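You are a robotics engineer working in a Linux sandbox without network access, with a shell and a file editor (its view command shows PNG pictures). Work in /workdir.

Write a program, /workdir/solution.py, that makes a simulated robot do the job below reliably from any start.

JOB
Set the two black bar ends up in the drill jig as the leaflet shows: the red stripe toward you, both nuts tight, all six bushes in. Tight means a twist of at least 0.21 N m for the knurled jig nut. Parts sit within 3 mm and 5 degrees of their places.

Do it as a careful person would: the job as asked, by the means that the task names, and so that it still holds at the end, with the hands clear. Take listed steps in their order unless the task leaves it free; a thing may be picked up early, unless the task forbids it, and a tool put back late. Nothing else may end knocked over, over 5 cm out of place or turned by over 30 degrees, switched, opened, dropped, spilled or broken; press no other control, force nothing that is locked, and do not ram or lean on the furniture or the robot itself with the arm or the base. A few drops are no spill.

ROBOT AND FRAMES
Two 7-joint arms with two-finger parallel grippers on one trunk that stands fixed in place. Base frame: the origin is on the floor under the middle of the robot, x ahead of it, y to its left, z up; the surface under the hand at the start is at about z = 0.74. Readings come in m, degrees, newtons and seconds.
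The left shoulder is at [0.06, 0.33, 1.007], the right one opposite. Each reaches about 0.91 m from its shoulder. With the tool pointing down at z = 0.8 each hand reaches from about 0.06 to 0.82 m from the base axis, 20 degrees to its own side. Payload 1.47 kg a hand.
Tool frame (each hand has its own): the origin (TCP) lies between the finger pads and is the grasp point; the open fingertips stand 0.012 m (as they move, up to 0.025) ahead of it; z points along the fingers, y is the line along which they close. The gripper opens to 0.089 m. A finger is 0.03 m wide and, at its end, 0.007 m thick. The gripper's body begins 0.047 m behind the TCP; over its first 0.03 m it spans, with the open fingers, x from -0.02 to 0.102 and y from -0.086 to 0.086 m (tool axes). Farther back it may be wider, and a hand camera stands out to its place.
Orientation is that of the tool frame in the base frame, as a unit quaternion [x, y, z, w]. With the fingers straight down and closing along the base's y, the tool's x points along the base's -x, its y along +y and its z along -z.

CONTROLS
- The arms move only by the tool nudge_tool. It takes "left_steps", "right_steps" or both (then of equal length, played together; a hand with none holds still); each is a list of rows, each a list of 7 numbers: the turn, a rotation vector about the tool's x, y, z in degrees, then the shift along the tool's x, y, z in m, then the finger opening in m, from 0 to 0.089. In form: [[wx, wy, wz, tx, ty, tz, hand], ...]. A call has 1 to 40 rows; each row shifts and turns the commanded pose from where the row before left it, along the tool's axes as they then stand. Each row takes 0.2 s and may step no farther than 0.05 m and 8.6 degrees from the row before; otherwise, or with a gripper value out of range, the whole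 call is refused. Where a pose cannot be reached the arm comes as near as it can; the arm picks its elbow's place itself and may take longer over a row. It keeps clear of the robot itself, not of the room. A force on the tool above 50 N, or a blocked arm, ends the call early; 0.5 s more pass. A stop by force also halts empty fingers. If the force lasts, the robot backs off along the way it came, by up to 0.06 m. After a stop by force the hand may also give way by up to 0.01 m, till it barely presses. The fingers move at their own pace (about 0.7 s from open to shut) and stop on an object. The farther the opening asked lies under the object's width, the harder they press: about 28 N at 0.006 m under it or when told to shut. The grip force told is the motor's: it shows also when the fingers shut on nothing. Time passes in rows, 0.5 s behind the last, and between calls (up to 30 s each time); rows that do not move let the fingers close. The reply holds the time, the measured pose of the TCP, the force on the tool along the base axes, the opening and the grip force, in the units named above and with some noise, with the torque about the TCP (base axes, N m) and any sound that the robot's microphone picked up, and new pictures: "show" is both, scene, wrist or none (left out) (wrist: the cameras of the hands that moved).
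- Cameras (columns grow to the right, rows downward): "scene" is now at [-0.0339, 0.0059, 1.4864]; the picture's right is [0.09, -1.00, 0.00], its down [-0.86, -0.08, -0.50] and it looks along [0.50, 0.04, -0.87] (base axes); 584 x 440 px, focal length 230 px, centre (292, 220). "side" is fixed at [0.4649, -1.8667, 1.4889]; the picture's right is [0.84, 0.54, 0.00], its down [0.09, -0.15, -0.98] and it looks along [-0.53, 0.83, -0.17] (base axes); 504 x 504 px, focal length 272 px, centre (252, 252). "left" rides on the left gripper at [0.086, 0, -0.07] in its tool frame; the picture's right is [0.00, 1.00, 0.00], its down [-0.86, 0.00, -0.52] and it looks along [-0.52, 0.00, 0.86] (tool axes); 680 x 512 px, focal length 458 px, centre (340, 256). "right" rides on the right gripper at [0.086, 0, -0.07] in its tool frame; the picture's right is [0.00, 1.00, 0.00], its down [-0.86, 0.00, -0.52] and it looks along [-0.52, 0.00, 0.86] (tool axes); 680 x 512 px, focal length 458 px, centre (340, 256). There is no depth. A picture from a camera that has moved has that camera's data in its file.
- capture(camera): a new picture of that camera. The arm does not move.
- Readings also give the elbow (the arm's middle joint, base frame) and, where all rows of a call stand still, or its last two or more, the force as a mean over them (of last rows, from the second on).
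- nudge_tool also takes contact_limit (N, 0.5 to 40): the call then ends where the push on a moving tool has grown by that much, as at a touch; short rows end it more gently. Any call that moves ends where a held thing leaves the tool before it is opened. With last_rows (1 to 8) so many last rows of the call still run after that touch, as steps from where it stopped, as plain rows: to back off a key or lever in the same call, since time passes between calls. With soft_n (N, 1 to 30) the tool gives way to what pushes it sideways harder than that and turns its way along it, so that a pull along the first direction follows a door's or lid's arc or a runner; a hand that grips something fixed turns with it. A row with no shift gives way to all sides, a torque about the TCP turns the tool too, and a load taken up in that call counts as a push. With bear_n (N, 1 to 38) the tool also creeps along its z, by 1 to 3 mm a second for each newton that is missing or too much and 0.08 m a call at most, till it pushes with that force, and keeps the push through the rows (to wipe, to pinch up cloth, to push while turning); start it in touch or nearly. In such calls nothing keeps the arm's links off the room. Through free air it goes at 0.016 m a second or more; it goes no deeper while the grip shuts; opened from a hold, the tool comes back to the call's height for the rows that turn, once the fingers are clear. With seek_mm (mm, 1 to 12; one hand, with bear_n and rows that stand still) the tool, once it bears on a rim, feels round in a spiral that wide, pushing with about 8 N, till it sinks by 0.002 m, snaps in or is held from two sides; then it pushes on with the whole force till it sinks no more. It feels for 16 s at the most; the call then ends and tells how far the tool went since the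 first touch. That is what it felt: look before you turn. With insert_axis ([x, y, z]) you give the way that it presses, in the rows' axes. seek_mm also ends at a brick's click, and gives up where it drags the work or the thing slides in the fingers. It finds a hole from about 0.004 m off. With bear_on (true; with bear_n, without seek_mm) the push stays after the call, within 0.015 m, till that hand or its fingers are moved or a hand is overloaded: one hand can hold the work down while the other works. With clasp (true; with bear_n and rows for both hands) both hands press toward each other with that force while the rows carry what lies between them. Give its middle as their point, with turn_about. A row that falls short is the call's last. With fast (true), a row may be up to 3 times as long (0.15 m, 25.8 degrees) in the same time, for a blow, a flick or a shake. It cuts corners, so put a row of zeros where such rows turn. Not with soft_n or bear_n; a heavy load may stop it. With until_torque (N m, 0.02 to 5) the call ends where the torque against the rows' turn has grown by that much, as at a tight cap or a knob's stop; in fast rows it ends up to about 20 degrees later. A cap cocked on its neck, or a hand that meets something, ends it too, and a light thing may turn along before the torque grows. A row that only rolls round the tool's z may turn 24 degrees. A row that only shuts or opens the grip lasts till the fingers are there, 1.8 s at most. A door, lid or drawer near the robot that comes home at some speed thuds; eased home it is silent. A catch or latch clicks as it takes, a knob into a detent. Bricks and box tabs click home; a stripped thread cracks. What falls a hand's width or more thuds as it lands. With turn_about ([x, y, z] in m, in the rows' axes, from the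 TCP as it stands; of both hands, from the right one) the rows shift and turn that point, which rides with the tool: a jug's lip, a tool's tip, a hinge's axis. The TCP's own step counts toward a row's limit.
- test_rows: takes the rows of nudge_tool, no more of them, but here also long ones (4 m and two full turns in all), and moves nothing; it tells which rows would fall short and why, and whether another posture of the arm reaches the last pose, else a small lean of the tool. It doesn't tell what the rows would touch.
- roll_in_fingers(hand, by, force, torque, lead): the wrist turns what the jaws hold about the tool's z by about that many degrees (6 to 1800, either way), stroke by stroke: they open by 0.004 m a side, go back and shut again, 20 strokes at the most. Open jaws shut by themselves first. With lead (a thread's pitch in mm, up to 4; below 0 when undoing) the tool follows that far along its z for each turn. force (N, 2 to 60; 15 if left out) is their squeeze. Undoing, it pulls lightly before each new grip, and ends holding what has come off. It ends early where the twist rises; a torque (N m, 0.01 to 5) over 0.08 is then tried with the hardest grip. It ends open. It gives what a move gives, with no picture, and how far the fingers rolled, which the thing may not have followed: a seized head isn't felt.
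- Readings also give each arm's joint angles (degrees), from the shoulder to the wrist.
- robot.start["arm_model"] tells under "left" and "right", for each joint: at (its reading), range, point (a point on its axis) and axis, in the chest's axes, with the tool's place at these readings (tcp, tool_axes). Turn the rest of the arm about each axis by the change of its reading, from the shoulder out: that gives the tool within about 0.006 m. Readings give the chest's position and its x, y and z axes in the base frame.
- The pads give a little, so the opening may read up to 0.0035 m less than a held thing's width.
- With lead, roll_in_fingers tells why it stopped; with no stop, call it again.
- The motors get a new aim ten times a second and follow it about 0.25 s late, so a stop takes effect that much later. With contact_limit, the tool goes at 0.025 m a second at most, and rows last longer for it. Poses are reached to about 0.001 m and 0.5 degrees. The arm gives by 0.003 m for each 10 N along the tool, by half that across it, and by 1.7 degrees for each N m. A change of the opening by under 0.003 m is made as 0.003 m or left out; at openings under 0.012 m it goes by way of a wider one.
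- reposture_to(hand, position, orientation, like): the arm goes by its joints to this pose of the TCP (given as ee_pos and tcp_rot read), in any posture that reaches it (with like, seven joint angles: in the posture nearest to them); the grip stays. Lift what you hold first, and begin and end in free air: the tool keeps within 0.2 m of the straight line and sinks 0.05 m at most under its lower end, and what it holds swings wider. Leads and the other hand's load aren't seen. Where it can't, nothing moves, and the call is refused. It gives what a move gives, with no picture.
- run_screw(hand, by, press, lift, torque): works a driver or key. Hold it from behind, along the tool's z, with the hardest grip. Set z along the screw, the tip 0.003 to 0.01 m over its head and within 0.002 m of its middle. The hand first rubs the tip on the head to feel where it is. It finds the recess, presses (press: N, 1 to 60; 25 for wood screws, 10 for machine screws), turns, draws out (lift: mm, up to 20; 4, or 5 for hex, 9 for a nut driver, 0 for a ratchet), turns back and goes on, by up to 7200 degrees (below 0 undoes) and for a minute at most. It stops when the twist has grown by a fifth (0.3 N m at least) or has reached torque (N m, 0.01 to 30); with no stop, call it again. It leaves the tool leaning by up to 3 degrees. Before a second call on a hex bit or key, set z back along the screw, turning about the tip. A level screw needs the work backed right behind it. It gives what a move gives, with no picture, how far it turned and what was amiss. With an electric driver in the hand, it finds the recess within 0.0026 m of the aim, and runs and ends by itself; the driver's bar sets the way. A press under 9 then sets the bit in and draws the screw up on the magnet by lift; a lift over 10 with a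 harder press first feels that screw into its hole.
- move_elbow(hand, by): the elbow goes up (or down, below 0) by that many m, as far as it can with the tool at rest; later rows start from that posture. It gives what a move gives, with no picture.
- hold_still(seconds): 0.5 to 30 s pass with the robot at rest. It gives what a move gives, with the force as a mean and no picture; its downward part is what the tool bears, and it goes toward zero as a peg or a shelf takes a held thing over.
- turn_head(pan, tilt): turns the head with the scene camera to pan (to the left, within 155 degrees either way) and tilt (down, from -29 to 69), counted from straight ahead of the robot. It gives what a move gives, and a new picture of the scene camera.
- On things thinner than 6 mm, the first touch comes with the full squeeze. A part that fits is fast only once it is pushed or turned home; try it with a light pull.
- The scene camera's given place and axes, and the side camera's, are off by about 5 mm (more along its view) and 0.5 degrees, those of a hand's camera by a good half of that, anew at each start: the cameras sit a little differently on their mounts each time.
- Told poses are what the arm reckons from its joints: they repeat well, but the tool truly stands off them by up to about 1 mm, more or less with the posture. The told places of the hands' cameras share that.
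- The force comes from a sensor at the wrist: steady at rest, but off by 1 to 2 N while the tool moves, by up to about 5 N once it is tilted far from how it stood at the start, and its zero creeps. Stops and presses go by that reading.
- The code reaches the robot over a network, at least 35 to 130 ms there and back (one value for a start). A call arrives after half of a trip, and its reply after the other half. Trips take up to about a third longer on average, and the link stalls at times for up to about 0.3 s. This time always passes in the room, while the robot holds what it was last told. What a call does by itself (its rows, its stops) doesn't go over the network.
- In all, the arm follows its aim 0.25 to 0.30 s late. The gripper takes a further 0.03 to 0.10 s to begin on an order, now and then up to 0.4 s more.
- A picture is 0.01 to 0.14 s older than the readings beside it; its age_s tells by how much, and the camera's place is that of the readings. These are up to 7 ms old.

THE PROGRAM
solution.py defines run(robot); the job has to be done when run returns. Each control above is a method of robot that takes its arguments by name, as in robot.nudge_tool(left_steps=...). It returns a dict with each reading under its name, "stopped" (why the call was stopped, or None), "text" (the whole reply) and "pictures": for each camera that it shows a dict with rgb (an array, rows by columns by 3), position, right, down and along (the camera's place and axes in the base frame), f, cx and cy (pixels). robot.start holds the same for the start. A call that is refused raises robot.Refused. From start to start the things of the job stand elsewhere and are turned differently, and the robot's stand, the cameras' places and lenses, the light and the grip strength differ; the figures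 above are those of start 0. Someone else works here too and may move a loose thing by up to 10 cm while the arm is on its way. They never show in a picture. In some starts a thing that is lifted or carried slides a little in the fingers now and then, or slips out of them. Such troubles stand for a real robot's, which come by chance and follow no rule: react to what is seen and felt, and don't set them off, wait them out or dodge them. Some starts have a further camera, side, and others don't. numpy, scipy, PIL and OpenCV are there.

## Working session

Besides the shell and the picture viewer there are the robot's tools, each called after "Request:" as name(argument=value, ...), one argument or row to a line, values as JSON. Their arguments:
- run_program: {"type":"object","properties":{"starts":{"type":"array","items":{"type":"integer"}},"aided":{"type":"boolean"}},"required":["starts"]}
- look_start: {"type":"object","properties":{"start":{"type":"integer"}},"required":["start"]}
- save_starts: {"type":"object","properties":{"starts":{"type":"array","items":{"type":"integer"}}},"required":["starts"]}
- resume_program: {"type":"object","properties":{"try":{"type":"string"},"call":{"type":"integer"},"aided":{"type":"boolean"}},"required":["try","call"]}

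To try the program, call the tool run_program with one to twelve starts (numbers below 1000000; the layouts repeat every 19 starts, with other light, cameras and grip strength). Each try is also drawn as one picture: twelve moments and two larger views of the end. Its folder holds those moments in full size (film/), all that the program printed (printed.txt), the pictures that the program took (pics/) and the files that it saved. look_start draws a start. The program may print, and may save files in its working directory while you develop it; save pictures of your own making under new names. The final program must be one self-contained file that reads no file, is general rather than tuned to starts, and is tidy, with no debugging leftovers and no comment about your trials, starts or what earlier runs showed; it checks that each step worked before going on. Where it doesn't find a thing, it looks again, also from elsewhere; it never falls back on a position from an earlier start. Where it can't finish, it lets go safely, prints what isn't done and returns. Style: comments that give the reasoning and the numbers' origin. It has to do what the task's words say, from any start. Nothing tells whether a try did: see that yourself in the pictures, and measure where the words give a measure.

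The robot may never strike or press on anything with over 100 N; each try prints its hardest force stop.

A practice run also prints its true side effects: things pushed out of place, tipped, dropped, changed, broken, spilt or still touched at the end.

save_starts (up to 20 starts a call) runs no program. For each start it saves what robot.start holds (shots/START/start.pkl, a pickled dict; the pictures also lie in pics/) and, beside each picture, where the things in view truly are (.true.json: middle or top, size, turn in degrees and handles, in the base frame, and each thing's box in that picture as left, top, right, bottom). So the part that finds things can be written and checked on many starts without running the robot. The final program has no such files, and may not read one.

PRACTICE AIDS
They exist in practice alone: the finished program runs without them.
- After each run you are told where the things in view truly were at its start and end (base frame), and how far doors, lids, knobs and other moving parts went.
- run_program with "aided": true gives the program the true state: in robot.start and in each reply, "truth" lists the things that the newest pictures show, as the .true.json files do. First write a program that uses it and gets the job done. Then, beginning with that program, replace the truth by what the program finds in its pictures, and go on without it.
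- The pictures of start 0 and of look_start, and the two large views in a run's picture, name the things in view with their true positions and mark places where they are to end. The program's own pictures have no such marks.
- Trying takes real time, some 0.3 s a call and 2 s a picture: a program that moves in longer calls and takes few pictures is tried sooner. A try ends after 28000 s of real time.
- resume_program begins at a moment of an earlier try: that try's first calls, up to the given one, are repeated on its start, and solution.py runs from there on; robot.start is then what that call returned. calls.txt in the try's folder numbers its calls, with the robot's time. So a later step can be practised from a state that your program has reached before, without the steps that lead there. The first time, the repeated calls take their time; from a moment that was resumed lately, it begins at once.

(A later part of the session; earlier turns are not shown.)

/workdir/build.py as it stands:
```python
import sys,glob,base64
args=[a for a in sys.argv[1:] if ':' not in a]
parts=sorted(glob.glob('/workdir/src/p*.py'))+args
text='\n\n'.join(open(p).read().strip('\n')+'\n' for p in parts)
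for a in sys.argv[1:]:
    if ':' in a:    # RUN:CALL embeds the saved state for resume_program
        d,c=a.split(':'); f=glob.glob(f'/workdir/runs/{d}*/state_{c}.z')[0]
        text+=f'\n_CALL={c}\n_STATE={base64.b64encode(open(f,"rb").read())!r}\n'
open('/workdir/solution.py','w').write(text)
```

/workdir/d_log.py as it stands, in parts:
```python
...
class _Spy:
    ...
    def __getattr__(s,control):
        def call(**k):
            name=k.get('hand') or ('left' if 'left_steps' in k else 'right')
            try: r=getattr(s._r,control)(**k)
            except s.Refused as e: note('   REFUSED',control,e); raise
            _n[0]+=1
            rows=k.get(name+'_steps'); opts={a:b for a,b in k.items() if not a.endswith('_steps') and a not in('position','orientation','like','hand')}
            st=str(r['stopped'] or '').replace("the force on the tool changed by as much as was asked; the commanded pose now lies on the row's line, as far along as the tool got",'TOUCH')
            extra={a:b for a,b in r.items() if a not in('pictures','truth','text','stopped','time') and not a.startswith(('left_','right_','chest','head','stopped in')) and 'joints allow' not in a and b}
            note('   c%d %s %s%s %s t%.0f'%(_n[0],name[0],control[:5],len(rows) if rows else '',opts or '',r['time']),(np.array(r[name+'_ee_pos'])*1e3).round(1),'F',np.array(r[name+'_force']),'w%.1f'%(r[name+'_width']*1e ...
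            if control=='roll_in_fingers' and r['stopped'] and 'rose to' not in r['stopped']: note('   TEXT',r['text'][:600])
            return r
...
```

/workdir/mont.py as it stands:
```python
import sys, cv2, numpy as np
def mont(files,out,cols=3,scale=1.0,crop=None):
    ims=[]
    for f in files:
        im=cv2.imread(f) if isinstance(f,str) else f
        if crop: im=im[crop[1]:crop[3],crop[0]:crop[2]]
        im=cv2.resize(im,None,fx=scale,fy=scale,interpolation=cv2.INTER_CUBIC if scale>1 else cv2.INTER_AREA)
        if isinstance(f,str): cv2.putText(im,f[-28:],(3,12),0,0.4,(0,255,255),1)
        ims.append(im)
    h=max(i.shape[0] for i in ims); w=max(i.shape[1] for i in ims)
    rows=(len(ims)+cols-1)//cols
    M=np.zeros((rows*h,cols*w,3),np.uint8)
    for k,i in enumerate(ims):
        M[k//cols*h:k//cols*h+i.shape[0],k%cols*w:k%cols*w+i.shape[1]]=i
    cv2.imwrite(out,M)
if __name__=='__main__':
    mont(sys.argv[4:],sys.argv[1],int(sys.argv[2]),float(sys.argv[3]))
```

View /workdir/v/a.png

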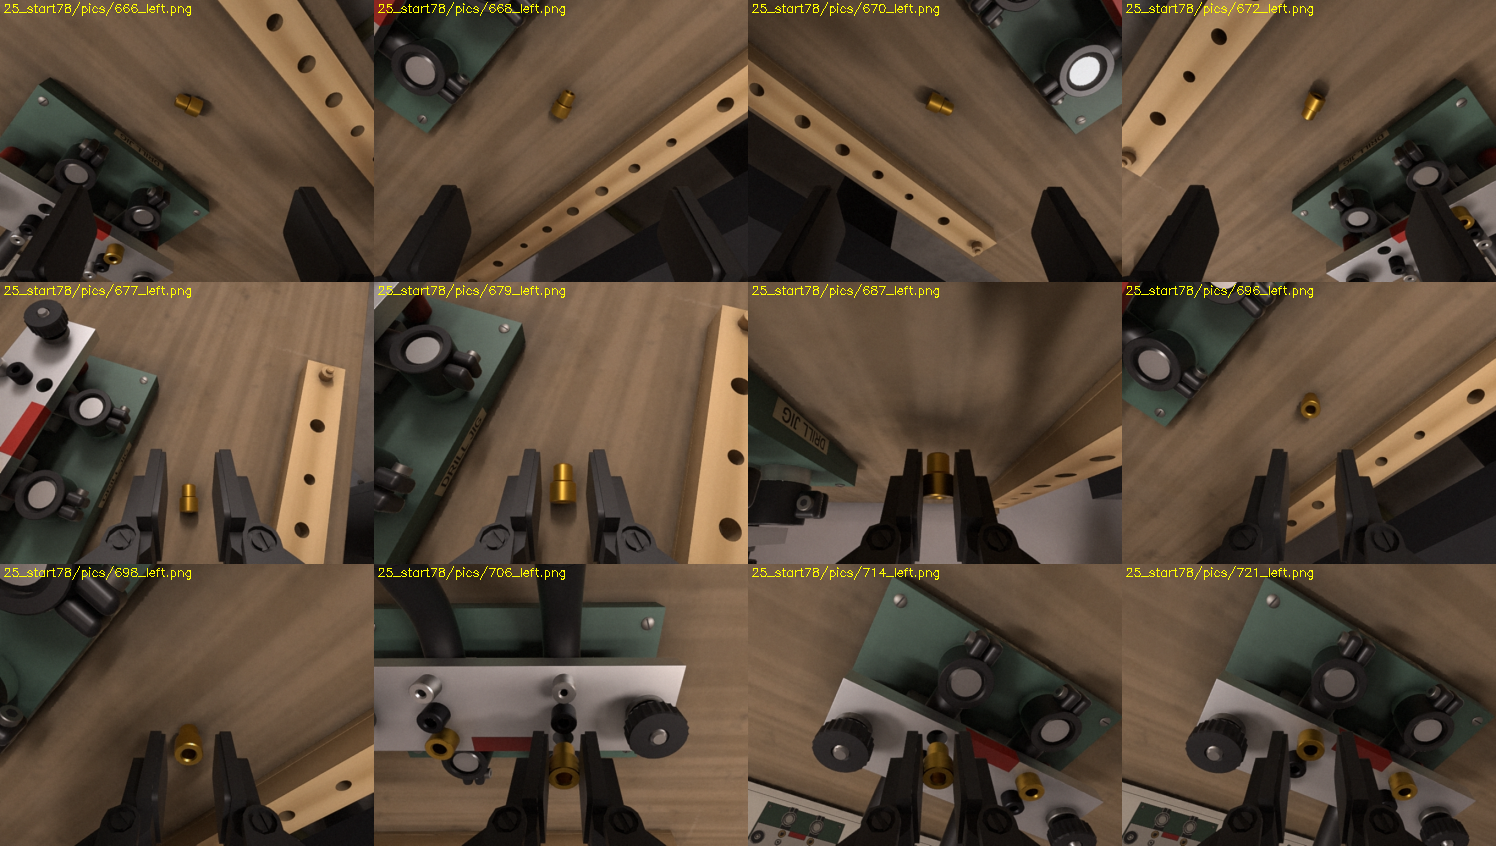

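Request:
run_program(
  starts=[82,83,84,85,86,87,88,89,90,91,92,93],
)

```text
start 82: the program ran to its end; ended at 1204 s after 521 calls; force stops 0; side effects: none; picture: runs/026_start82/film.png
truly, at the start (base frame, m): jig bridge plate middle [0.445, 0.037, 0.746], turned -85.0 degrees; jig spigot middle [0.358, 0.181, 0.77], turned -91.0 degrees; jig saddle middle [0.472, 0.23, 0.754], turned 99.0 degrees; black bar end middle [0.497, 0.323, 0.763], turned -180.0 degrees; jig sleeve middle [0.521, 0.231, 0.757], turned 74.0 degrees; thick washer middle [0.359, 0.236, 0.772], turned -91.0 degrees; large drill bush middle [0.357, 0.051, 0.762], turned -91.0 degrees; middle drill bush middle [0.357, 0.091, 0.762], turned -91.0 degrees; small drill bush middle [0.358, 0.131, 0.762], turned -91.0 degrees; jig spigot middle [0.355, -0.119, 0.77], turned -91.0 degrees; jig saddle middle [0.672, 0.005, 0.754], turned 128.0 degrees; black bar end middle [0.521, -0.18, 0.763], turned -154.0 degrees; jig sleeve middle [0.334, -0.256, 0.757], turned -31.0 degrees; thick washer middle [0.354, -0.174, 0.772], turned -91.0 degrees; large drill bush middle [0.356, 0.011, 0.762], turned -91.0 degrees; middle drill bush middle [0.356, -0.029, 0.762], turned -91.0 degrees
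truly, at the end (base frame, m): jig bridge plate middle [0.572, 0.06, 0.801], turned -90.0 degrees; jig spigot middle [0.52, 0.095, 0.768], turned -120.0 degrees; jig saddle middle [0.572, 0.095, 0.766], turned 90.0 degrees; black bar end middle [0.576, 0.095, 0.794], turned 0.0 degrees; jig sleeve middle [0.572, 0.142, 0.777], turned 126.0 degrees; thick washer middle [0.572, 0.142, 0.809], turned -120.0 degrees; large drill bush middle [0.555, 0.095, 0.807], turned -135.0 degrees; middle drill bush middle [0.573, 0.095, 0.807], turned -45.0 degrees; small drill bush middle [0.591, 0.095, 0.807], turned -134.0 degrees; jig spigot middle [0.52, 0.025, 0.768], turned -60.0 degrees; jig saddle middle [0.572, 0.025, 0.766], turned 90.0 degrees; black bar end middle [0.576, 0.025, 0.794], turned 0.0 degrees; jig sleeve middle [0.572, -0.021, 0.777], turned 19.0 degrees; thick washer middle [0.572, -0.022, 0.809], turned -62.0 degrees; large drill bush middle [0.555, 0.025, 0.807], turned -134.0 degrees; middle drill bush middle [0.573, 0.025, 0.807], turned -134.0 degrees

start 83: the program ran to its end; ended at 1180 s after 500 calls; force stops 0; side effects: none; picture: runs/026_start83/film.png
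truly, at the start (base frame, m): jig bridge plate middle [0.336, 0.1, 0.746], turned -94.0 degrees; black bar end middle [0.467, 0.355, 0.763], turned -71.0 degrees; jig sleeve middle [0.591, 0.096, 0.757], turned -49.0 degrees; jig saddle middle [0.312, -0.209, 0.754], turned 87.0 degrees; black bar end middle [0.534, -0.186, 0.763], turned 6.0 degrees; jig sleeve middle [0.545, 0.244, 0.757], turned -163.0 degrees; knurled jig nut middle [0.567, -0.044, 0.748], turned -175.0 degrees; jig parts block middle [0.244, 0.05, 0.757], turned -91.0 degrees; wooden spindle middle [0.34, -0.29, 0.776], turned -90.0 degrees; stripped bar end middle [0.486, -0.284, 0.761], turned -180.0 degrees; wooden spindle middle [0.34, -0.355, 0.776], turned -90.0 degrees; stripped bar end middle [0.486, -0.35, 0.761], turned -180.0 degrees
truly, at the end (base frame, m): jig bridge plate middle [0.473, 0.06, 0.801], turned -90.0 degrees; jig spigot middle [0.42, 0.095, 0.768], turned -105.0 degrees; black bar end middle [0.476, 0.095, 0.794], turned 0.0 degrees; jig sleeve middle [0.472, -0.022, 0.777], turned -106.0 degrees; jig spigot middle [0.42, 0.025, 0.768], turned -90.0 degrees; jig saddle middle [0.472, 0.025, 0.766], turned 90.0 degrees; black bar end middle [0.476, 0.025, 0.794], turned 0.0 degrees; thick washer middle [0.472, -0.022, 0.809], turned -105.0 degrees; small drill bush middle [0.491, 0.025, 0.807], turned -135.0 degrees; knurled jig nut middle [0.472, -0.022, 0.82], turned -158.0 degrees; wooden spindle middle [0.34, -0.355, 0.776], turned -90.0 degrees; masking plug middle [0.265, -0.461, 0.758], turned -90.0 degrees; wooden spindle middle [0.34, -0.29, 0.776], turned -90.0 degrees; masking cap middle [0.265, -0.38, 0.748], turned -90.0 degrees; masking collar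 middle [0.34, -0.431, 0.744], turned -90.0 degrees; masking collar middle [0.34, -0.497, 0.744], turned -90.0 degrees

start 84: the program ran to its end; ended at 1203 s after 502 calls; force stops 0; side effects: none; picture: runs/026_start84/film.png
truly, at the start (base frame, m): jig bridge plate middle [0.43, 0.196, 0.746], turned -97.0 degrees; jig spigot middle [0.355, 0.292, 0.77], turned -91.0 degrees; jig saddle middle [0.461, 0.367, 0.754], turned -132.0 degrees; black bar end middle [0.508, 0.486, 0.763], turned -143.0 degrees; jig sleeve middle [0.549, 0.389, 0.757], turned -42.0 degrees; thick washer middle [0.356, 0.347, 0.772], turned -91.0 degrees; large drill bush middle [0.352, 0.162, 0.762], turned -91.0 degrees; middle drill bush middle [0.353, 0.202, 0.762], turned -91.0 degrees; small drill bush middle [0.354, 0.242, 0.762], turned -91.0 degrees; jig spigot middle [0.349, -0.008, 0.77], turned -91.0 degrees; jig saddle middle [0.655, 0.006, 0.754], turned -140.0 degrees; black bar end middle [0.54, -0.094, 0.763], turned -15.0 degrees; jig sleeve middle [0.415, -0.025, 0.757], turned -100.0 degrees; large drill bush middle [0.352, 0.122, 0.762], turned -91.0 degrees; middle drill bush middle [0.351, 0.082, 0.762], turned -91.0 degrees; small drill bush middle [0.35, 0.042, 0.762], turned -91.0 degrees
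truly, at the end (base frame, m): jig bridge plate middle [0.572, 0.16, 0.801], turned -90.0 degrees; jig spigot middle [0.52, 0.195, 0.768], turned -120.0 degrees; jig saddle middle [0.572, 0.195, 0.766], turned -90.0 degrees; black bar end middle [0.576, 0.195, 0.794], turned 0.0 degrees; thick washer middle [0.572, 0.242, 0.809], turned -106.0 degrees; large drill bush middle [0.554, 0.195, 0.807], turned -134.0 degrees; middle drill bush middle [0.572, 0.195, 0.807], turned -45.0 degrees; small drill bush middle [0.59, 0.196, 0.807], turned -135.0 degrees; jig spigot middle [0.52, 0.125, 0.768], turned -60.0 degrees; jig saddle middle [0.572, 0.125, 0.766], turned -90.0 degrees; black bar end middle [0.576, 0.125, 0.794], turned 0.0 degrees; jig sleeve middle [0.572, 0.079, 0.777], turned -72.0 degrees; thick washer middle [0.572, 0.079, 0.809], turned -76.0 degrees; large drill bush middle [0.554, 0.126, 0.807], turned -45.0 degrees; middle drill bush middle [0.572, 0.126, 0.807], turned -45.0 degrees; small drill bush middle [0.59, 0.125, 0.807], turned -45.0 degrees

start 85: the program ran to its end; ended at 1290 s after 536 calls; force stops 0; side effects: none; picture: runs/026_start85/film.png
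truly, at the start (base frame, m): jig bridge plate middle [0.383, 0.096, 0.746], turned -94.0 degrees; jig spigot middle [0.292, 0.23, 0.77], turned -88.0 degrees; jig saddle middle [0.519, 0.307, 0.754], turned -19.0 degrees; black bar end middle [0.371, 0.309, 0.763], turned -102.0 degrees; jig sleeve middle [0.54, -0.016, 0.757], turned -177.0 degrees; thick washer middle [0.29, 0.285, 0.772], turned -88.0 degrees; large drill bush middle [0.296, 0.101, 0.762], turned -88.0 degrees; middle drill bush middle [0.295, 0.14, 0.762], turned -88.0 degrees; small drill bush middle [0.294, 0.18, 0.762], turned -88.0 degrees; jig spigot middle [0.303, -0.069, 0.77], turned -88.0 degrees; jig saddle middle [0.615, 0.104, 0.754], turned -30.0 degrees; black bar end middle [0.407, -0.107, 0.763], turned 123.0 degrees; jig sleeve middle [0.308, -0.198, 0.757], turned 151.0 degrees; thick washer middle [0.305, -0.124, 0.772], turned -88.0 degrees; large drill bush middle [0.298, 0.061, 0.762], turned -88.0 degrees; middle drill bush middle [0.299, 0.021, 0.762], turned -88.0 degrees
truly, at the end (base frame, m): jig bridge plate middle [0.522, 0.111, 0.801], turned -90.0 degrees; jig spigot middle [0.47, 0.145, 0.768], turned -119.0 degrees; jig saddle middle [0.522, 0.145, 0.766], turned -90.0 degrees; black bar end middle [0.526, 0.145, 0.794], turned 0.0 degrees; thick washer middle [0.522, 0.192, 0.809], turned -89.0 degrees; large drill bush middle [0.505, 0.146, 0.807], turned -135.0 degrees; middle drill bush middle [0.523, 0.146, 0.807], turned -45.0 degrees; small drill bush middle [0.541, 0.146, 0.807], turned -45.0 degrees; jig spigot middle [0.47, 0.075, 0.768], turned -59.0 degrees; jig saddle middle [0.522, 0.075, 0.766], turned -90.0 degrees; black bar end middle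 [0.526, 0.075, 0.794], turned 0.0 degrees; jig sleeve middle [0.522, 0.028, 0.777], turned -178.0 degrees; thick washer middle [0.522, 0.029, 0.809], turned -60.0 degrees; large drill bush middle [0.505, 0.076, 0.807], turned -45.0 degrees; middle drill bush middle [0.523, 0.076, 0.807], turned -45.0 degrees; small drill bush middle [0.541, 0.076, 0.807], turned -45.0 degrees
Trying to put in the left bar end: the fingers met something beside the bar end.

start 86: the program ran to its end; ended at 1175 s after 490 calls; force stops 0; side effects: none; picture: runs/026_start86/film.png
truly, at the start (base frame, m): jig bridge plate middle [0.404, 0.43, 0.746], turned -98.0 degrees; jig spigot middle [0.343, 0.233, 0.77], turned -92.0 degrees; jig saddle middle [0.563, 0.296, 0.754], turned -119.0 degrees; black bar end middle [0.505, 0.43, 0.763], turned -73.0 degrees; jig sleeve middle [0.423, 0.255, 0.757], turned -44.0 degrees; thick washer middle [0.345, 0.288, 0.772], turned -92.0 degrees; large drill bush middle [0.339, 0.103, 0.762], turned -92.0 degrees; middle drill bush middle [0.341, 0.143, 0.762], turned -92.0 degrees; small drill bush middle [0.342, 0.183, 0.762], turned -92.0 degrees; jig spigot middle [0.334, -0.067, 0.77], turned -92.0 degrees; jig saddle middle [0.538, -0.025, 0.754], turned 66.0 degrees; black bar end middle [0.525, -0.12, 0.763], turned -23.0 degrees; jig sleeve middle [0.394, 0.134, 0.757], turned -73.0 degrees; thick washer middle [0.332, -0.122, 0.772], turned -92.0 degrees; large drill bush middle [0.338, 0.063, 0.762], turned -92.0 degrees; middle drill bush middle [0.337, 0.023, 0.762], turned -92.0 degrees
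truly, at the end (base frame, m): jig bridge plate middle [0.522, 0.11, 0.801], turned -90.0 degrees; jig spigot middle [0.47, 0.145, 0.768], turned -121.0 degrees; jig saddle middle [0.522, 0.145, 0.766], turned -90.0 degrees; black bar end middle [0.526, 0.145, 0.794], turned 0.0 degrees; jig sleeve middle [0.522, 0.192, 0.777], turned 18.0 degrees; thick washer middle [0.522, 0.192, 0.809], turned -105.0 degrees; large drill bush middle [0.505, 0.145, 0.807], turned -135.0 degrees; middle drill bush middle [0.522, 0.145, 0.807], turned -135.0 degrees; small drill bush middle [0.54, 0.145, 0.807], turned -135.0 degrees; jig spigot middle [0.47, 0.075, 0.768], turned -60.0 degrees; jig saddle middle [0.522, 0.075, 0.766], turned 90.0 degrees; black bar end middle [0.526, 0.075, 0.794], turned 0.0 degrees; jig sleeve middle [0.522, 0.028, 0.777], turned -72.0 degrees; thick washer middle [0.522, 0.029, 0.809], turned -60.0 degrees; large drill bush middle [0.504, 0.075, 0.807], turned -135.0 degrees; middle drill bush middle [0.522, 0.075, 0.807], turned -134.0 degrees

start 87: the program ran to its end; ended at 866 s after 352 calls; force stops 0; side effects: pressed on wallx+ with the arm or base; picture: runs/026_start87/film.png
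truly, at the start (base frame, m): jig bridge plate middle [0.421, 0.103, 0.746], turned -93.0 degrees; jig spigot middle [0.336, 0.252, 0.77], turned -90.0 degrees; jig saddle middle [0.537, 0.214, 0.754], turned 46.0 degrees; black bar end middle [0.486, 0.318, 0.763], turned 164.0 degrees; jig sleeve middle [0.648, 0.199, 0.757], turned -133.0 degrees; thick washer middle [0.336, 0.307, 0.772], turned -90.0 degrees; large drill bush middle [0.337, 0.122, 0.762], turned -90.0 degrees; middle drill bush middle [0.337, 0.162, 0.762], turned -90.0 degrees; small drill bush middle [0.336, 0.202, 0.762], turned -90.0 degrees; jig saddle middle [0.68, 0.089, 0.754], turned -119.0 degrees; black bar end middle [0.521, -0.222, 0.763], turned -177.0 degrees; jig sleeve middle [0.665, -0.018, 0.757], turned -149.0 degrees; large drill bush middle [0.337, 0.082, 0.762], turned -90.0 degrees; middle drill bush middle [0.337, 0.042, 0.762], turned -90.0 degrees; small drill bush middle [0.337, 0.002, 0.762], turned -90.0 degrees; knurled jig nut middle [0.526, -0.094, 0.748], turned 112.0 degrees
truly, at the end (base frame, m): jig bridge plate middle [0.421, 0.103, 0.746], turned -93.0 degrees; jig spigot middle [0.52, 0.095, 0.768], turned -120.0 degrees; jig saddle middle [0.572, 0.096, 0.766], turned 90.0 degrees; black bar end middle [0.62, 0.256, 0.755], turned -161.0 degrees; jig sleeve middle [0.648, 0.199, 0.757], turned -133.0 degrees; large drill bush middle [0.337, 0.122, 0.762], turned -90.0 degrees; middle drill bush middle [0.337, 0.162, 0.762], turned -90.0 degrees; small drill bush middle [0.336, 0.201, 0.762], turned -90.0 degrees; jig spigot middle [0.52, 0.025, 0.768], turned -58.0 degrees; jig saddle middle [0.572, 0.025, 0.766], turned -90.0 degrees; black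 bar end middle [0.521, -0.222, 0.763], turned -177.0 degrees; jig sleeve middle [0.665, -0.018, 0.757], turned -149.0 degrees; thick washer middle [0.338, -0.103, 0.772], turned -90.0 degrees; large drill bush middle [0.337, 0.082, 0.762], turned -90.0 degrees; middle drill bush middle [0.337, 0.042, 0.762], turned -90.0 degrees; small drill bush middle [0.337, 0.002, 0.762], turned -90.0 degrees
Trying to put in the left bar end: the bar end isn't where it was.
Trying to put in the left bar end: the left arm was stopped on its way: stopped (left hand): the arm was blocked (forearm on something outside); the commanded pose is now the measured one.
Trying to put in the left bar end: the left arm was stopped on its way: stopped (left hand): the arm was blocked (forearm on something outside); the commanded pose is now the measured one.
Trying to put in the left bar end: the left arm was stopped on its way: stopped (left hand): the arm was blocked (forearm on something outside); the commanded pose is now the measured one.
Trying to put in the left bar end: the left arm was stopped on its way: stopped (left hand): the arm was blocked (forearm on something outside); the commanded pose is now the measured one.
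Trying to put in the left bar end: the left arm was stopped on its way: stopped (left hand): the arm was blocked (forearm on something outside); the commanded pose is now the measured one.
Trying to put in the left bar end: the left arm was stopped on its way: stopped (left hand): the arm was blocked (forearm on something outside); the commanded pose is now the measured one.
Trying to put in the left bar end: the bar end has left the fingers.
Trying to put in the left bar end: the bar end has left the fingers.
Trying to put in the left bar end: the bar end was hemmed in, and has been dragged out.
Giving up, since there is no way to put in the left bar end.  Not done: put in the left bar end; put in the right bar end; put in the left sleeve; put in the right sleeve; put in the bridge plate; put in the left washer; put in the right washer; put in the left nut; put in the right nut; tighten the left nut; tighten the right nut; tighten the left nut; put in the left small bush; put in the right small bush; put in the left middle bush; put in the right middle bush; put in the left large bush; put in the right large bush.

start 88: the program ran to its end; ended at 1175 s after 512 calls; force stops 0; side effects: none; picture: runs/026_start88/film.png
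truly, at the start (base frame, m): jig bridge plate middle [0.379, 0.159, 0.746], turned -96.0 degrees; jig saddle middle [0.443, 0.308, 0.754], turned -89.0 degrees; black bar end middle [0.393, 0.447, 0.763], turned -113.0 degrees; jig sleeve middle [0.602, 0.155, 0.757], turned -104.0 degrees; jig saddle middle [0.509, 0.002, 0.754], turned -42.0 degrees; black bar end middle [0.539, -0.077, 0.763], turned 164.0 degrees; jig sleeve middle [0.614, 0.079, 0.757], turned -156.0 degrees; knurled jig nut middle [0.577, 0.339, 0.748], turned -176.0 degrees; knurled jig nut middle [0.382, 0.02, 0.748], turned 79.0 degrees; wooden spindle middle [0.39, -0.19, 0.776], turned -90.0 degrees; stripped bar end middle [0.536, -0.184, 0.761], turned -180.0 degrees; wooden spindle middle [0.39, -0.255, 0.776], turned -90.0 degrees; jig parts block middle [0.299, 0.183, 0.757], turned -91.0 degrees; stripped bar end middle [0.536, -0.25, 0.761], turned -180.0 degrees; masking cap middle [0.315, -0.214, 0.748], turned -90.0 degrees; jig leaflet middle [0.787, 0.076, 0.873], turned -86.0 degrees
truly, at the end (base frame, m): jig bridge plate middle [0.522, 0.161, 0.801], turned -90.0 degrees; jig spigot middle [0.47, 0.195, 0.768], turned -165.0 degrees; jig saddle middle [0.522, 0.196, 0.766], turned -90.0 degrees; black bar end middle [0.526, 0.195, 0.794], turned 0.0 degrees; thick washer middle [0.522, 0.242, 0.809], turned -119.0 degrees; large drill bush middle [0.504, 0.195, 0.807], turned -135.0 degrees; middle drill bush middle [0.522, 0.196, 0.807], turned -45.0 degrees; small drill bush middle [0.54, 0.196, 0.807], turned -135.0 degrees; jig spigot middle [0.47, 0.125, 0.768], turned -59.0 degrees; jig saddle middle [0.522, 0.125, 0.766], turned -90.0 degrees; black bar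 end middle [0.526, 0.125, 0.794], turned 0.0 degrees; jig sleeve middle [0.522, 0.079, 0.777], turned -156.0 degrees; thick washer middle [0.522, 0.078, 0.809], turned -59.0 degrees; large drill bush middle [0.504, 0.126, 0.807], turned -45.0 degrees; middle drill bush middle [0.522, 0.126, 0.807], turned -45.0 degrees; small drill bush middle [0.54, 0.126, 0.807], turned -45.0 degrees

start 89: the program ran to its end; ended at 1674 s after 671 calls; force stops 0; side effects: none; picture: runs/026_start89/film.png
truly, at the start (base frame, m): jig bridge plate middle [0.396, -0.009, 0.746], turned -82.0 degrees; jig spigot middle [0.31, 0.219, 0.77], turned -95.0 degrees; jig saddle middle [0.454, 0.206, 0.754], turned 171.0 degrees; black bar end middle [0.465, 0.327, 0.763], turned -121.0 degrees; jig sleeve middle [0.552, 0.262, 0.757], turned -85.0 degrees; thick washer middle [0.315, 0.274, 0.772], turned -95.0 degrees; large drill bush middle [0.3, 0.09, 0.762], turned -95.0 degrees; middle drill bush middle [0.303, 0.129, 0.762], turned -95.0 degrees; small drill bush middle [0.306, 0.169, 0.762], turned -95.0 degrees; jig spigot middle [0.287, -0.08, 0.77], turned -95.0 degrees; jig saddle middle [0.613, -0.082, 0.754], turned 131.0 degrees; black bar end middle [0.459, -0.203, 0.763], turned 14.0 degrees; jig sleeve middle [0.629, -0.197, 0.757], turned 108.0 degrees; thick washer middle [0.282, -0.135, 0.772], turned -95.0 degrees; large drill bush middle [0.297, 0.05, 0.762], turned -95.0 degrees; middle drill bush middle [0.294, 0.01, 0.762], turned -95.0 degrees
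truly, at the end (base frame, m): jig bridge plate middle [0.522, 0.061, 0.801], turned -90.0 degrees; jig spigot middle [0.47, 0.096, 0.768], turned -121.0 degrees; jig saddle middle [0.522, 0.096, 0.766], turned -90.0 degrees; black bar end middle [0.526, 0.096, 0.794], turned 0.0 degrees; thick washer middle [0.522, 0.142, 0.809], turned -106.0 degrees; large drill bush middle [0.504, 0.095, 0.807], turned -134.0 degrees; middle drill bush middle [0.522, 0.096, 0.807], turned -135.0 degrees; small drill bush middle [0.54, 0.096, 0.807], turned -45.0 degrees; jig spigot middle [0.47, 0.025, 0.768], turned -56.0 degrees; jig saddle middle [0.522, 0.025, 0.766], turned 90.0 degrees; black bar end middle [0.525, 0.025, 0.794], turned 0.0 degrees; jig sleeve middle [0.522, -0.021, 0.777], turned 123.0 degrees; thick washer middle [0.522, -0.022, 0.809], turned -105.0 degrees; large drill bush middle [0.505, 0.026, 0.807], turned -45.0 degrees; middle drill bush middle [0.523, 0.026, 0.807], turned -44.0 degrees; small drill bush middle [0.541, 0.025, 0.807], turned -45.0 degrees
Trying to put in the left saddle: the saddle has left the fingers.
Trying to put in the left saddle: the saddle has left the fingers.

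start 90: the program ran to its end; ended at 1300 s after 560 calls; force stops 0; side effects: none; picture: runs/026_start90/film.png
truly, at the start (base frame, m): jig bridge plate middle [0.338, 0.189, 0.746], turned 83.0 degrees; jig saddle middle [0.566, 0.196, 0.754], turned -85.0 degrees; black bar end middle [0.461, 0.392, 0.763], turned -7.0 degrees; jig sleeve middle [0.565, 0.329, 0.757], turned -24.0 degrees; jig spigot middle [0.243, -0.016, 0.77], turned -90.0 degrees; jig saddle middle [0.371, 0.019, 0.754], turned 21.0 degrees; black bar end middle [0.496, -0.062, 0.763], turned 7.0 degrees; jig sleeve middle [0.391, 0.332, 0.757], turned 2.0 degrees; knurled jig nut middle [0.579, 0.124, 0.748], turned -24.0 degrees; jig parts block middle [0.243, 0.134, 0.757], turned -90.0 degrees; wooden spindle middle [0.34, -0.19, 0.776], turned -90.0 degrees; stripped bar end middle [0.486, -0.184, 0.761], turned -180.0 degrees; wooden spindle middle [0.34, -0.255, 0.776], turned -90.0 degrees
truly, at the end (base frame, m): jig bridge plate middle [0.472, 0.16, 0.801], turned -90.0 degrees; jig spigot middle [0.42, 0.195, 0.768], turned -105.0 degrees; jig saddle middle [0.472, 0.195, 0.766], turned -90.0 degrees; black bar end middle [0.476, 0.195, 0.794], turned 0.0 degrees; thick washer middle [0.472, 0.242, 0.809], turned -90.0 degrees; large drill bush middle [0.454, 0.195, 0.807], turned -135.0 degrees; middle drill bush middle [0.472, 0.195, 0.807], turned -45.0 degrees; small drill bush middle [0.49, 0.194, 0.807], turned -135.0 degrees; jig spigot middle [0.42, 0.125, 0.768], turned -75.0 degrees; jig saddle middle [0.472, 0.125, 0.766], turned 90.0 degrees; black bar end middle [0.476, 0.125, 0.794], turned 0.0 degrees; thick washer middle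 [0.472, 0.078, 0.809], turned -60.0 degrees; large drill bush middle [0.454, 0.125, 0.807], turned -45.0 degrees; middle drill bush middle [0.472, 0.125, 0.807], turned -45.0 degrees; small drill bush middle [0.49, 0.125, 0.807], turned -45.0 degrees; knurled jig nut middle [0.472, 0.078, 0.82], turned -37.0 degrees
Trying to put in the left bar end: the nut isn't where it was.

start 91: the program ran to its end; ended at 1280 s after 540 calls; force stops 0; side effects: none; picture: runs/026_start91/film.png
truly, at the start (base frame, m): jig bridge plate middle [0.447, 0.073, 0.746], turned -91.0 degrees; jig spigot middle [0.349, 0.244, 0.77], turned -92.0 degrees; jig saddle middle [0.53, 0.268, 0.754], turned 102.0 degrees; black bar end middle [0.552, 0.347, 0.763], turned -170.0 degrees; jig sleeve middle [0.687, 0.128, 0.757], turned -57.0 degrees; thick washer middle [0.35, 0.299, 0.772], turned -92.0 degrees; large drill bush middle [0.346, 0.114, 0.762], turned -92.0 degrees; middle drill bush middle [0.347, 0.154, 0.762], turned -92.0 degrees; small drill bush middle [0.348, 0.194, 0.762], turned -92.0 degrees; jig spigot middle [0.341, -0.055, 0.77], turned -92.0 degrees; jig saddle middle [0.379, -0.221, 0.754], turned -2.0 degrees; black bar end middle [0.476, -0.151, 0.763], turned 7.0 degrees; jig sleeve middle [0.443, -0.095, 0.757], turned 27.0 degrees; thick washer middle [0.339, -0.11, 0.772], turned -92.0 degrees; large drill bush middle [0.344, 0.074, 0.762], turned -92.0 degrees; middle drill bush middle [0.343, 0.034, 0.762], turned -92.0 degrees
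truly, at the end (base frame, m): jig bridge plate middle [0.572, 0.06, 0.801], turned -90.0 degrees; jig spigot middle [0.52, 0.095, 0.768], turned -165.0 degrees; jig saddle middle [0.572, 0.096, 0.766], turned 90.0 degrees; black bar end middle [0.576, 0.096, 0.794], turned 0.0 degrees; jig sleeve middle [0.572, 0.142, 0.777], turned -27.0 degrees; thick washer middle [0.572, 0.142, 0.809], turned -150.0 degrees; large drill bush middle [0.554, 0.095, 0.807], turned -134.0 degrees; middle drill bush middle [0.573, 0.095, 0.807], turned -135.0 degrees; small drill bush middle [0.591, 0.095, 0.807], turned -134.0 degrees; jig spigot middle [0.52, 0.025, 0.768], turned -60.0 degrees; jig saddle middle [0.572, 0.025, 0.766], turned 90.0 degrees; black bar end middle [0.576, 0.025, 0.794], turned 0.0 degrees; jig sleeve middle [0.572, -0.022, 0.777], turned 118.0 degrees; thick washer middle [0.572, -0.022, 0.809], turned -75.0 degrees; large drill bush middle [0.554, 0.025, 0.807], turned -135.0 degrees; middle drill bush middle [0.573, 0.025, 0.807], turned -135.0 degrees
Trying to put in the right sleeve: the sleeve isn't where it was.

start 92: the program ran to its end; ended at 1185 s after 511 calls; force stops 0; side effects: none; picture: runs/026_start92/film.png
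truly, at the start (base frame, m): jig bridge plate middle [0.434, 0.045, 0.746], turned 84.0 degrees; jig saddle middle [0.482, 0.403, 0.754], turned 10.0 degrees; black bar end middle [0.507, 0.249, 0.763], turned 163.0 degrees; jig sleeve middle [0.71, 0.251, 0.757], turned -109.0 degrees; jig saddle middle [0.662, 0.162, 0.754], turned 180.0 degrees; black bar end middle [0.537, -0.128, 0.763], turned -2.0 degrees; jig sleeve middle [0.389, -0.212, 0.757], turned -103.0 degrees; knurled jig nut middle [0.549, 0.404, 0.748], turned 105.0 degrees; knurled jig nut middle [0.558, -0.214, 0.748], turned 23.0 degrees; wooden spindle middle [0.44, -0.29, 0.776], turned -90.0 degrees; jig parts block middle [0.354, 0.104, 0.757], turned -90.0 degrees; stripped bar end middle [0.586, -0.284, 0.761], turned -180.0 degrees; wooden spindle middle [0.44, -0.355, 0.776], turned -90.0 degrees; masking cap middle [0.365, -0.314, 0.748], turned -90.0 degrees; stripped bar end middle [0.586, -0.35, 0.761], turned -180.0 degrees; jig leaflet middle [0.832, -0.006, 0.873], turned -83.0 degrees
truly, at the end (base frame, m): jig bridge plate middle [0.572, 0.06, 0.801], turned -90.0 degrees; jig spigot middle [0.52, 0.095, 0.768], turned -135.0 degrees; jig saddle middle [0.572, 0.096, 0.766], turned -90.0 degrees; black bar end middle [0.576, 0.096, 0.794], turned 0.0 degrees; thick washer middle [0.572, 0.142, 0.809], turned -105.0 degrees; large drill bush middle [0.554, 0.095, 0.807], turned -135.0 degrees; middle drill bush middle [0.573, 0.095, 0.807], turned -135.0 degrees; small drill bush middle [0.59, 0.095, 0.807], turned -135.0 degrees; jig spigot middle [0.52, 0.025, 0.768], turned -59.0 degrees; jig saddle middle [0.572, 0.025, 0.766], turned -90.0 degrees; black bar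 end middle [0.576, 0.025, 0.794], turned 0.0 degrees; jig sleeve middle [0.572, -0.021, 0.777], turned -50.0 degrees; thick washer middle [0.572, -0.022, 0.809], turned -60.0 degrees; large drill bush middle [0.555, 0.025, 0.807], turned -135.0 degrees; middle drill bush middle [0.573, 0.026, 0.807], turned -135.0 degrees; small drill bush middle [0.591, 0.025, 0.807], turned -135.0 degrees

start 93: the program ran to its end; ended at 1226 s after 534 calls; force stops 0; side effects: none; picture: runs/026_start93/film.png
truly, at the start (base frame, m): jig bridge plate middle [0.364, 0.149, 0.746], turned -90.0 degrees; jig saddle middle [0.386, 0.383, 0.754], turned -159.0 degrees; black bar end middle [0.561, 0.344, 0.763], turned -15.0 degrees; jig sleeve middle [0.364, -0.088, 0.757], turned 162.0 degrees; jig saddle middle [0.534, -0.007, 0.754], turned -1.0 degrees; black bar end middle [0.485, -0.072, 0.763], turned -10.0 degrees; jig sleeve middle [0.516, 0.253, 0.757], turned 87.0 degrees; knurled jig nut middle [0.52, 0.472, 0.748], turned -25.0 degrees; knurled jig nut middle [0.63, 0.144, 0.748], turned 150.0 degrees; wooden spindle middle [0.39, -0.24, 0.776], turned -90.0 degrees; jig parts block middle [0.292, 0.081, 0.757], turned -92.0 degrees; wooden spindle middle [0.39, -0.305, 0.776], turned -90.0 degrees; masking cap middle [0.315, -0.264, 0.748], turned -90.0 degrees; stripped bar end middle [0.536, -0.234, 0.761], turned -180.0 degrees; stripped bar end middle [0.536, -0.3, 0.761], turned -180.0 degrees; masking cap middle [0.315, -0.33, 0.748], turned -90.0 degrees
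truly, at the end (base frame, m): jig bridge plate middle [0.522, 0.11, 0.801], turned -90.0 degrees; jig spigot middle [0.47, 0.145, 0.768], turned -135.0 degrees; jig saddle middle [0.522, 0.145, 0.766], turned 90.0 degrees; black bar end middle [0.526, 0.145, 0.794], turned 0.0 degrees; jig sleeve middle [0.522, 0.029, 0.777], turned -165.0 degrees; large drill bush middle [0.505, 0.146, 0.807], turned -135.0 degrees; middle drill bush middle [0.523, 0.145, 0.807], turned -45.0 degrees; small drill bush middle [0.541, 0.145, 0.807], turned -135.0 degrees; jig spigot middle [0.47, 0.075, 0.768], turned -60.0 degrees; jig saddle middle [0.522, 0.075, 0.766], turned -90.0 degrees; black bar end middle [0.526, 0.075, 0.794], turned 0.0 degrees; thick washer middle [0.522, 0.028, 0.809], turned -60.0 degrees; large drill bush middle [0.504, 0.075, 0.807], turned -45.0 degrees; middle drill bush middle [0.523, 0.075, 0.807], turned -45.0 degrees; small drill bush middle [0.541, 0.075, 0.807], turned -45.0 degrees; knurled jig nut middle [0.522, 0.028, 0.82], turned -180.0 degrees
```

```bash
cd /workdir && ls runs/026_start87/film runs/026_start87/pics | grep -v json | tr '\n' ' '; awk '{printf "%s:%s%s ", $1,$2,substr($4,1,1)}' runs/026_start87/calls.txt | cut -c900-4200
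```

```text
runs/026_start87/film: 00_0s.png 01_29s.png 02_73s.png 03_97s.png 04_124s.png 05_159s.png 06_231s.png 07_319s.png 08_400s.png 09_510s.png 10_743s.png 11_866s.png  runs/026_start87/pics: 000_left.png 000_right.png 000_scene.png 000_side.png 005_left.png 008_left.png 011_left.png 013_left.png 016_left.png 018_left.png 021_left.png 023_left.png 028_left.png 031_left.png 041_left.png 055_left.png 061_left.png 064_left.png 074_left.png 082_left.png 090_left.png 096_left.png 099_left.png 108_left.png 119_left.png 124_left.png 127_left.png 136_left.png 146_left.png 152_left.png 154_left.png 160_left.png 162_left.png 164_left.png 166_left.png 171_left.png 173_left.png 175_left.png 178_left.png 183_left.png 185_left.png 194_left.png 204_left.png 206_left.png 235_left.png 245_left.png 247_left.png 249_left.png 251_left.png 253_left.png 255_left.png 258_left.png 260_left.png 264_left.png 266_left.png 268_left.png 270_left.png 275_right.png 277_right.png 279_right.png 281_right.png 284_right.png 287_right.png 289_right.png 291_right.png 297_left.png 299_left.png 309_left.png 311_left.png 314_left.png 316_left.png 319_left.png 321_left.png 323_left.png 325_left.png 331_right.png 333_right.png 335_right.png 337_right.png 343_left.png 345_left.png 354_left.png 356_left.png 358_left.png 360_left.png 364_left.png 366_left.png 368_left.png 370_left.png 377_right.png 379_right.png 381_right.png 383_right.png 389_left.png 391_left.png 170.7n 98:171.8n 99:173.3r 100:175.7n 101:176.5n 102:180.0n 103:180.7n 104:181.6n 105:184.0n 106:185.2n 107:186.8n 108:189.1n 109:190.7r 110:196.3n 111:197.0n 112:198.3n 113:199.1n 114:199.8n 115:200.6n 116:202.2n 117:203.8n 118:205.4n 119:207.2n 120:207.9n 121:209.6n 122:212.2n 123:214.2r 124:216.7n 125:217.5n 126:220.0n 127:220.8n 128:222.4n 129:223.8n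 130:225.2n 131:230.8r 132:231.6n 133:233.8r 134:235.4n 135:240.2r 136:241.0n 137:242.6r 138:243.4n 139:252.1n 140:257.9r 141:258.7n 142:261.2r 143:262.0n 144:264.6r 145:265.3n 146:267.6r 147:269.8r 148:270.5n 149:301.9n 150:303.4r 151:306.0n 152:306.8n 153:309.8n 154:310.6n 155:311.7n 156:314.9n 157:316.1n 158:317.6n 159:319.2n 160:320.4r 161:325.8n 162:326.6n 163:328.0n 164:329.8n 165:331.0n 166:332.8n 167:334.3n 168:337.4n 169:343.3r 170:346.0n 171:346.8n 172:349.7n 173:350.4n 174:351.7n 175:355.1n 176:356.2n 177:357.8n 178:359.4n 179:360.5r 180:363.5r 181:366.4r 182:369.6r 183:373.7r 184:379.1r 185:380.5r 186:381.9r 187:384.0r 188:387.8r 189:389.3r 190:390.9r 191:394.7r 192:399.9n 193:400.7n 194:403.0n 195:405.8n 196:406.9n 197:409.1n 198:410.7n 199:417.2n 200:419.0n 201:423.9r 202:424.7n 203:426.1r 204:426.9n 205:431.7r 206:432.5n 207:434.3r 208:435.1n 209:440.3r 210:441.0n 211:442.5r 212:443.3n 213:448.4r 214:449.2n 215:451.7r 216:452.5n 217:473.8n 218:479.0r 219:479.9n 220:482.4r 221:483.2n 222:485.8r 223:486.6n 224:489.1r 225:489.9n 226:510.2n 227:513.8r 228:516.8r 229:518.3n 230:520.9r 231:521.7n 232:524.2r 233:525.0n 234:527.5r 235:528.3n 236:529.5n 237:535.8r 238:536.6n 239:539.2r 240:539.9n 241:542.5r 242:543.3n 243:545.8r 244:546.6n 245:574.8r 246:576.2n 247:579.6r 248:582.2n 249:583.0n 250:585.4n 251:586.2n 252:587.1n 253:590.9n 254:592.6n 255:594.2n 256:595.4n 257:596.3n 258:597.3n 259:598.7n 260:600.4r 261:601.1n 262:603.3r 263:604.9n 264:609.7r 265:610.5n 266:612.9r 267:613.6n 268:622.2n 269:628.6r 270:629.4n 271:632.0r 272:632.8n 273:635.4r 274:636.2n 275:638.8r 276:639.5n 277:660.0n 278:663.6r 279:664.6n 280:666.6r 281:667.4n 282:669.9r 283:670.7n 284:673.3r 285:674.1n 286:676.6r 287:677.4n 288:705.0r 289:706.4n 290:709.8r 291:712.4n 292:713.2n 293:715.7n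 294:716.4n 295:717.3n 296:721.1n 297:722.8n 298:724.4n 299:726.1n 300:727.1n 301:728.5n 302:730.1r 303:730.9n 304:732.3r 305:733.1n 306:737.9r 307:738.7n 308:741.1r 309:742.6n 310:750.2n 311:755.8r 312:756.6n 313:759.0r 314:759.8n 315:762.3r 316:763.1n 317:765.6r 318:766.4n 319:784.9n 320:787.1r 321:789.4r 322:790.4n 323:792.1r 324:792.9n 325:795.4r 326:796.2n 327:798.8r 328:799.6n 329:802.1r 330:802.9n 331:838.0r 332:839.3n 333:842.2r 334:845.0n 335:845.8n 336:848.5n 337:849.3n 338:850.2n 339:853.5n 340:855.0n 341:857.4n 342:858.6n 343:860.4n 344:861.5n 345:863.1n 346:866.0r 
```

View /workdir/runs/026_start87/film.png

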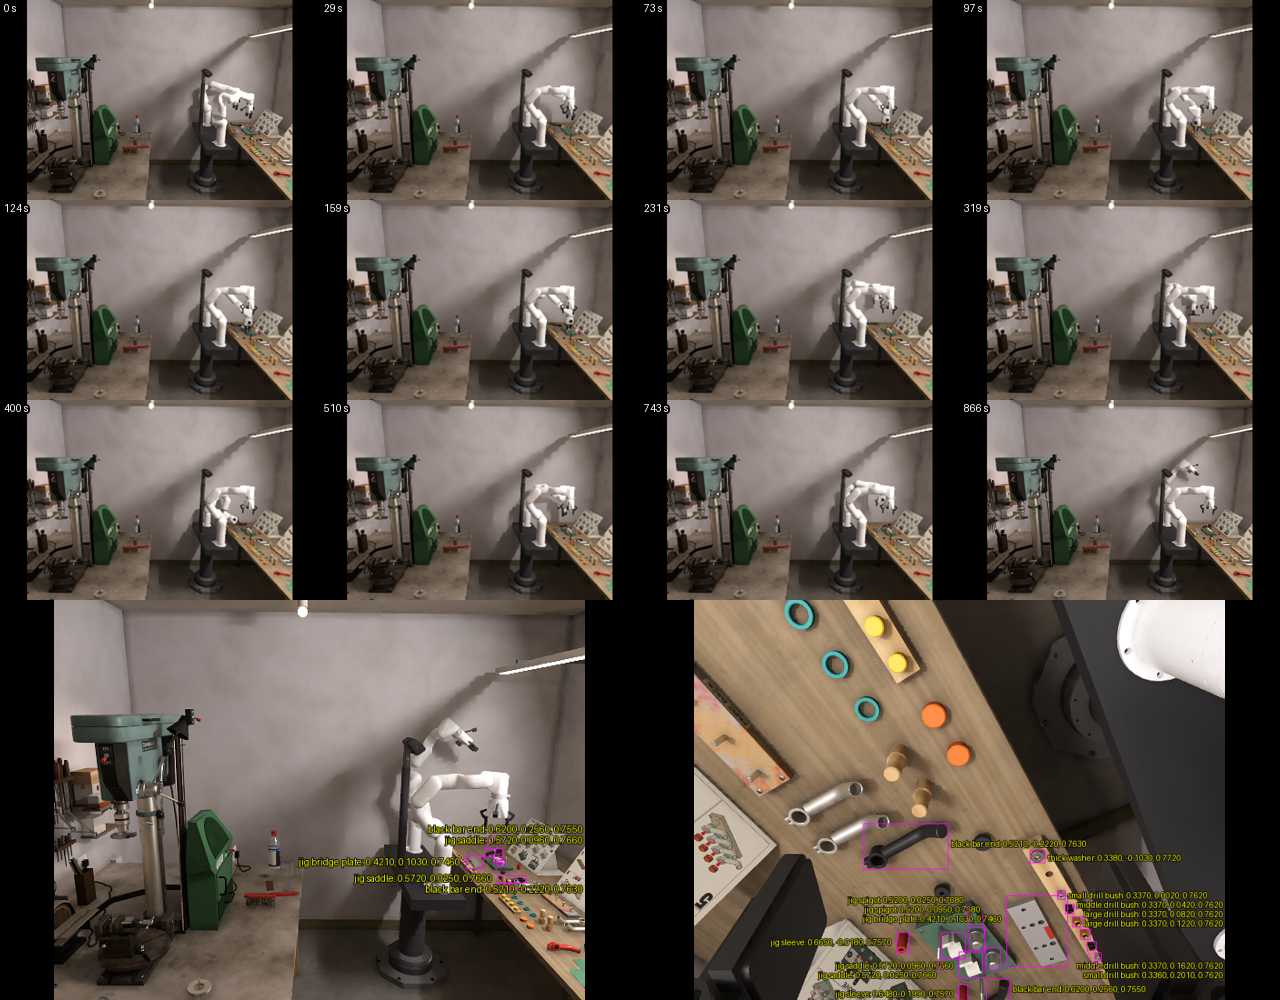

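```bash
cd /workdir && python3 - <<'E'
from mont import mont
d='runs/026_start87/pics/'
mont([d+f'{n}_left.png' for n in (152,154,171,175,183,185,194,204,206,235,297,299,343,345,389,391)],'v/a.png',4,.55)
E
sed -i "s/'q3 %.0f'%r\[name+'_joint angles'\]\[2\]/('q %s like %s'%(np.round(r[name+'_joint angles']),np.round(k['like'])) if 'like' in k else 'q3 %.0f'%r[name+'_joint angles'][2])/" d_log.py && python3 build.py d_log.py
```

```text
(no output)
```

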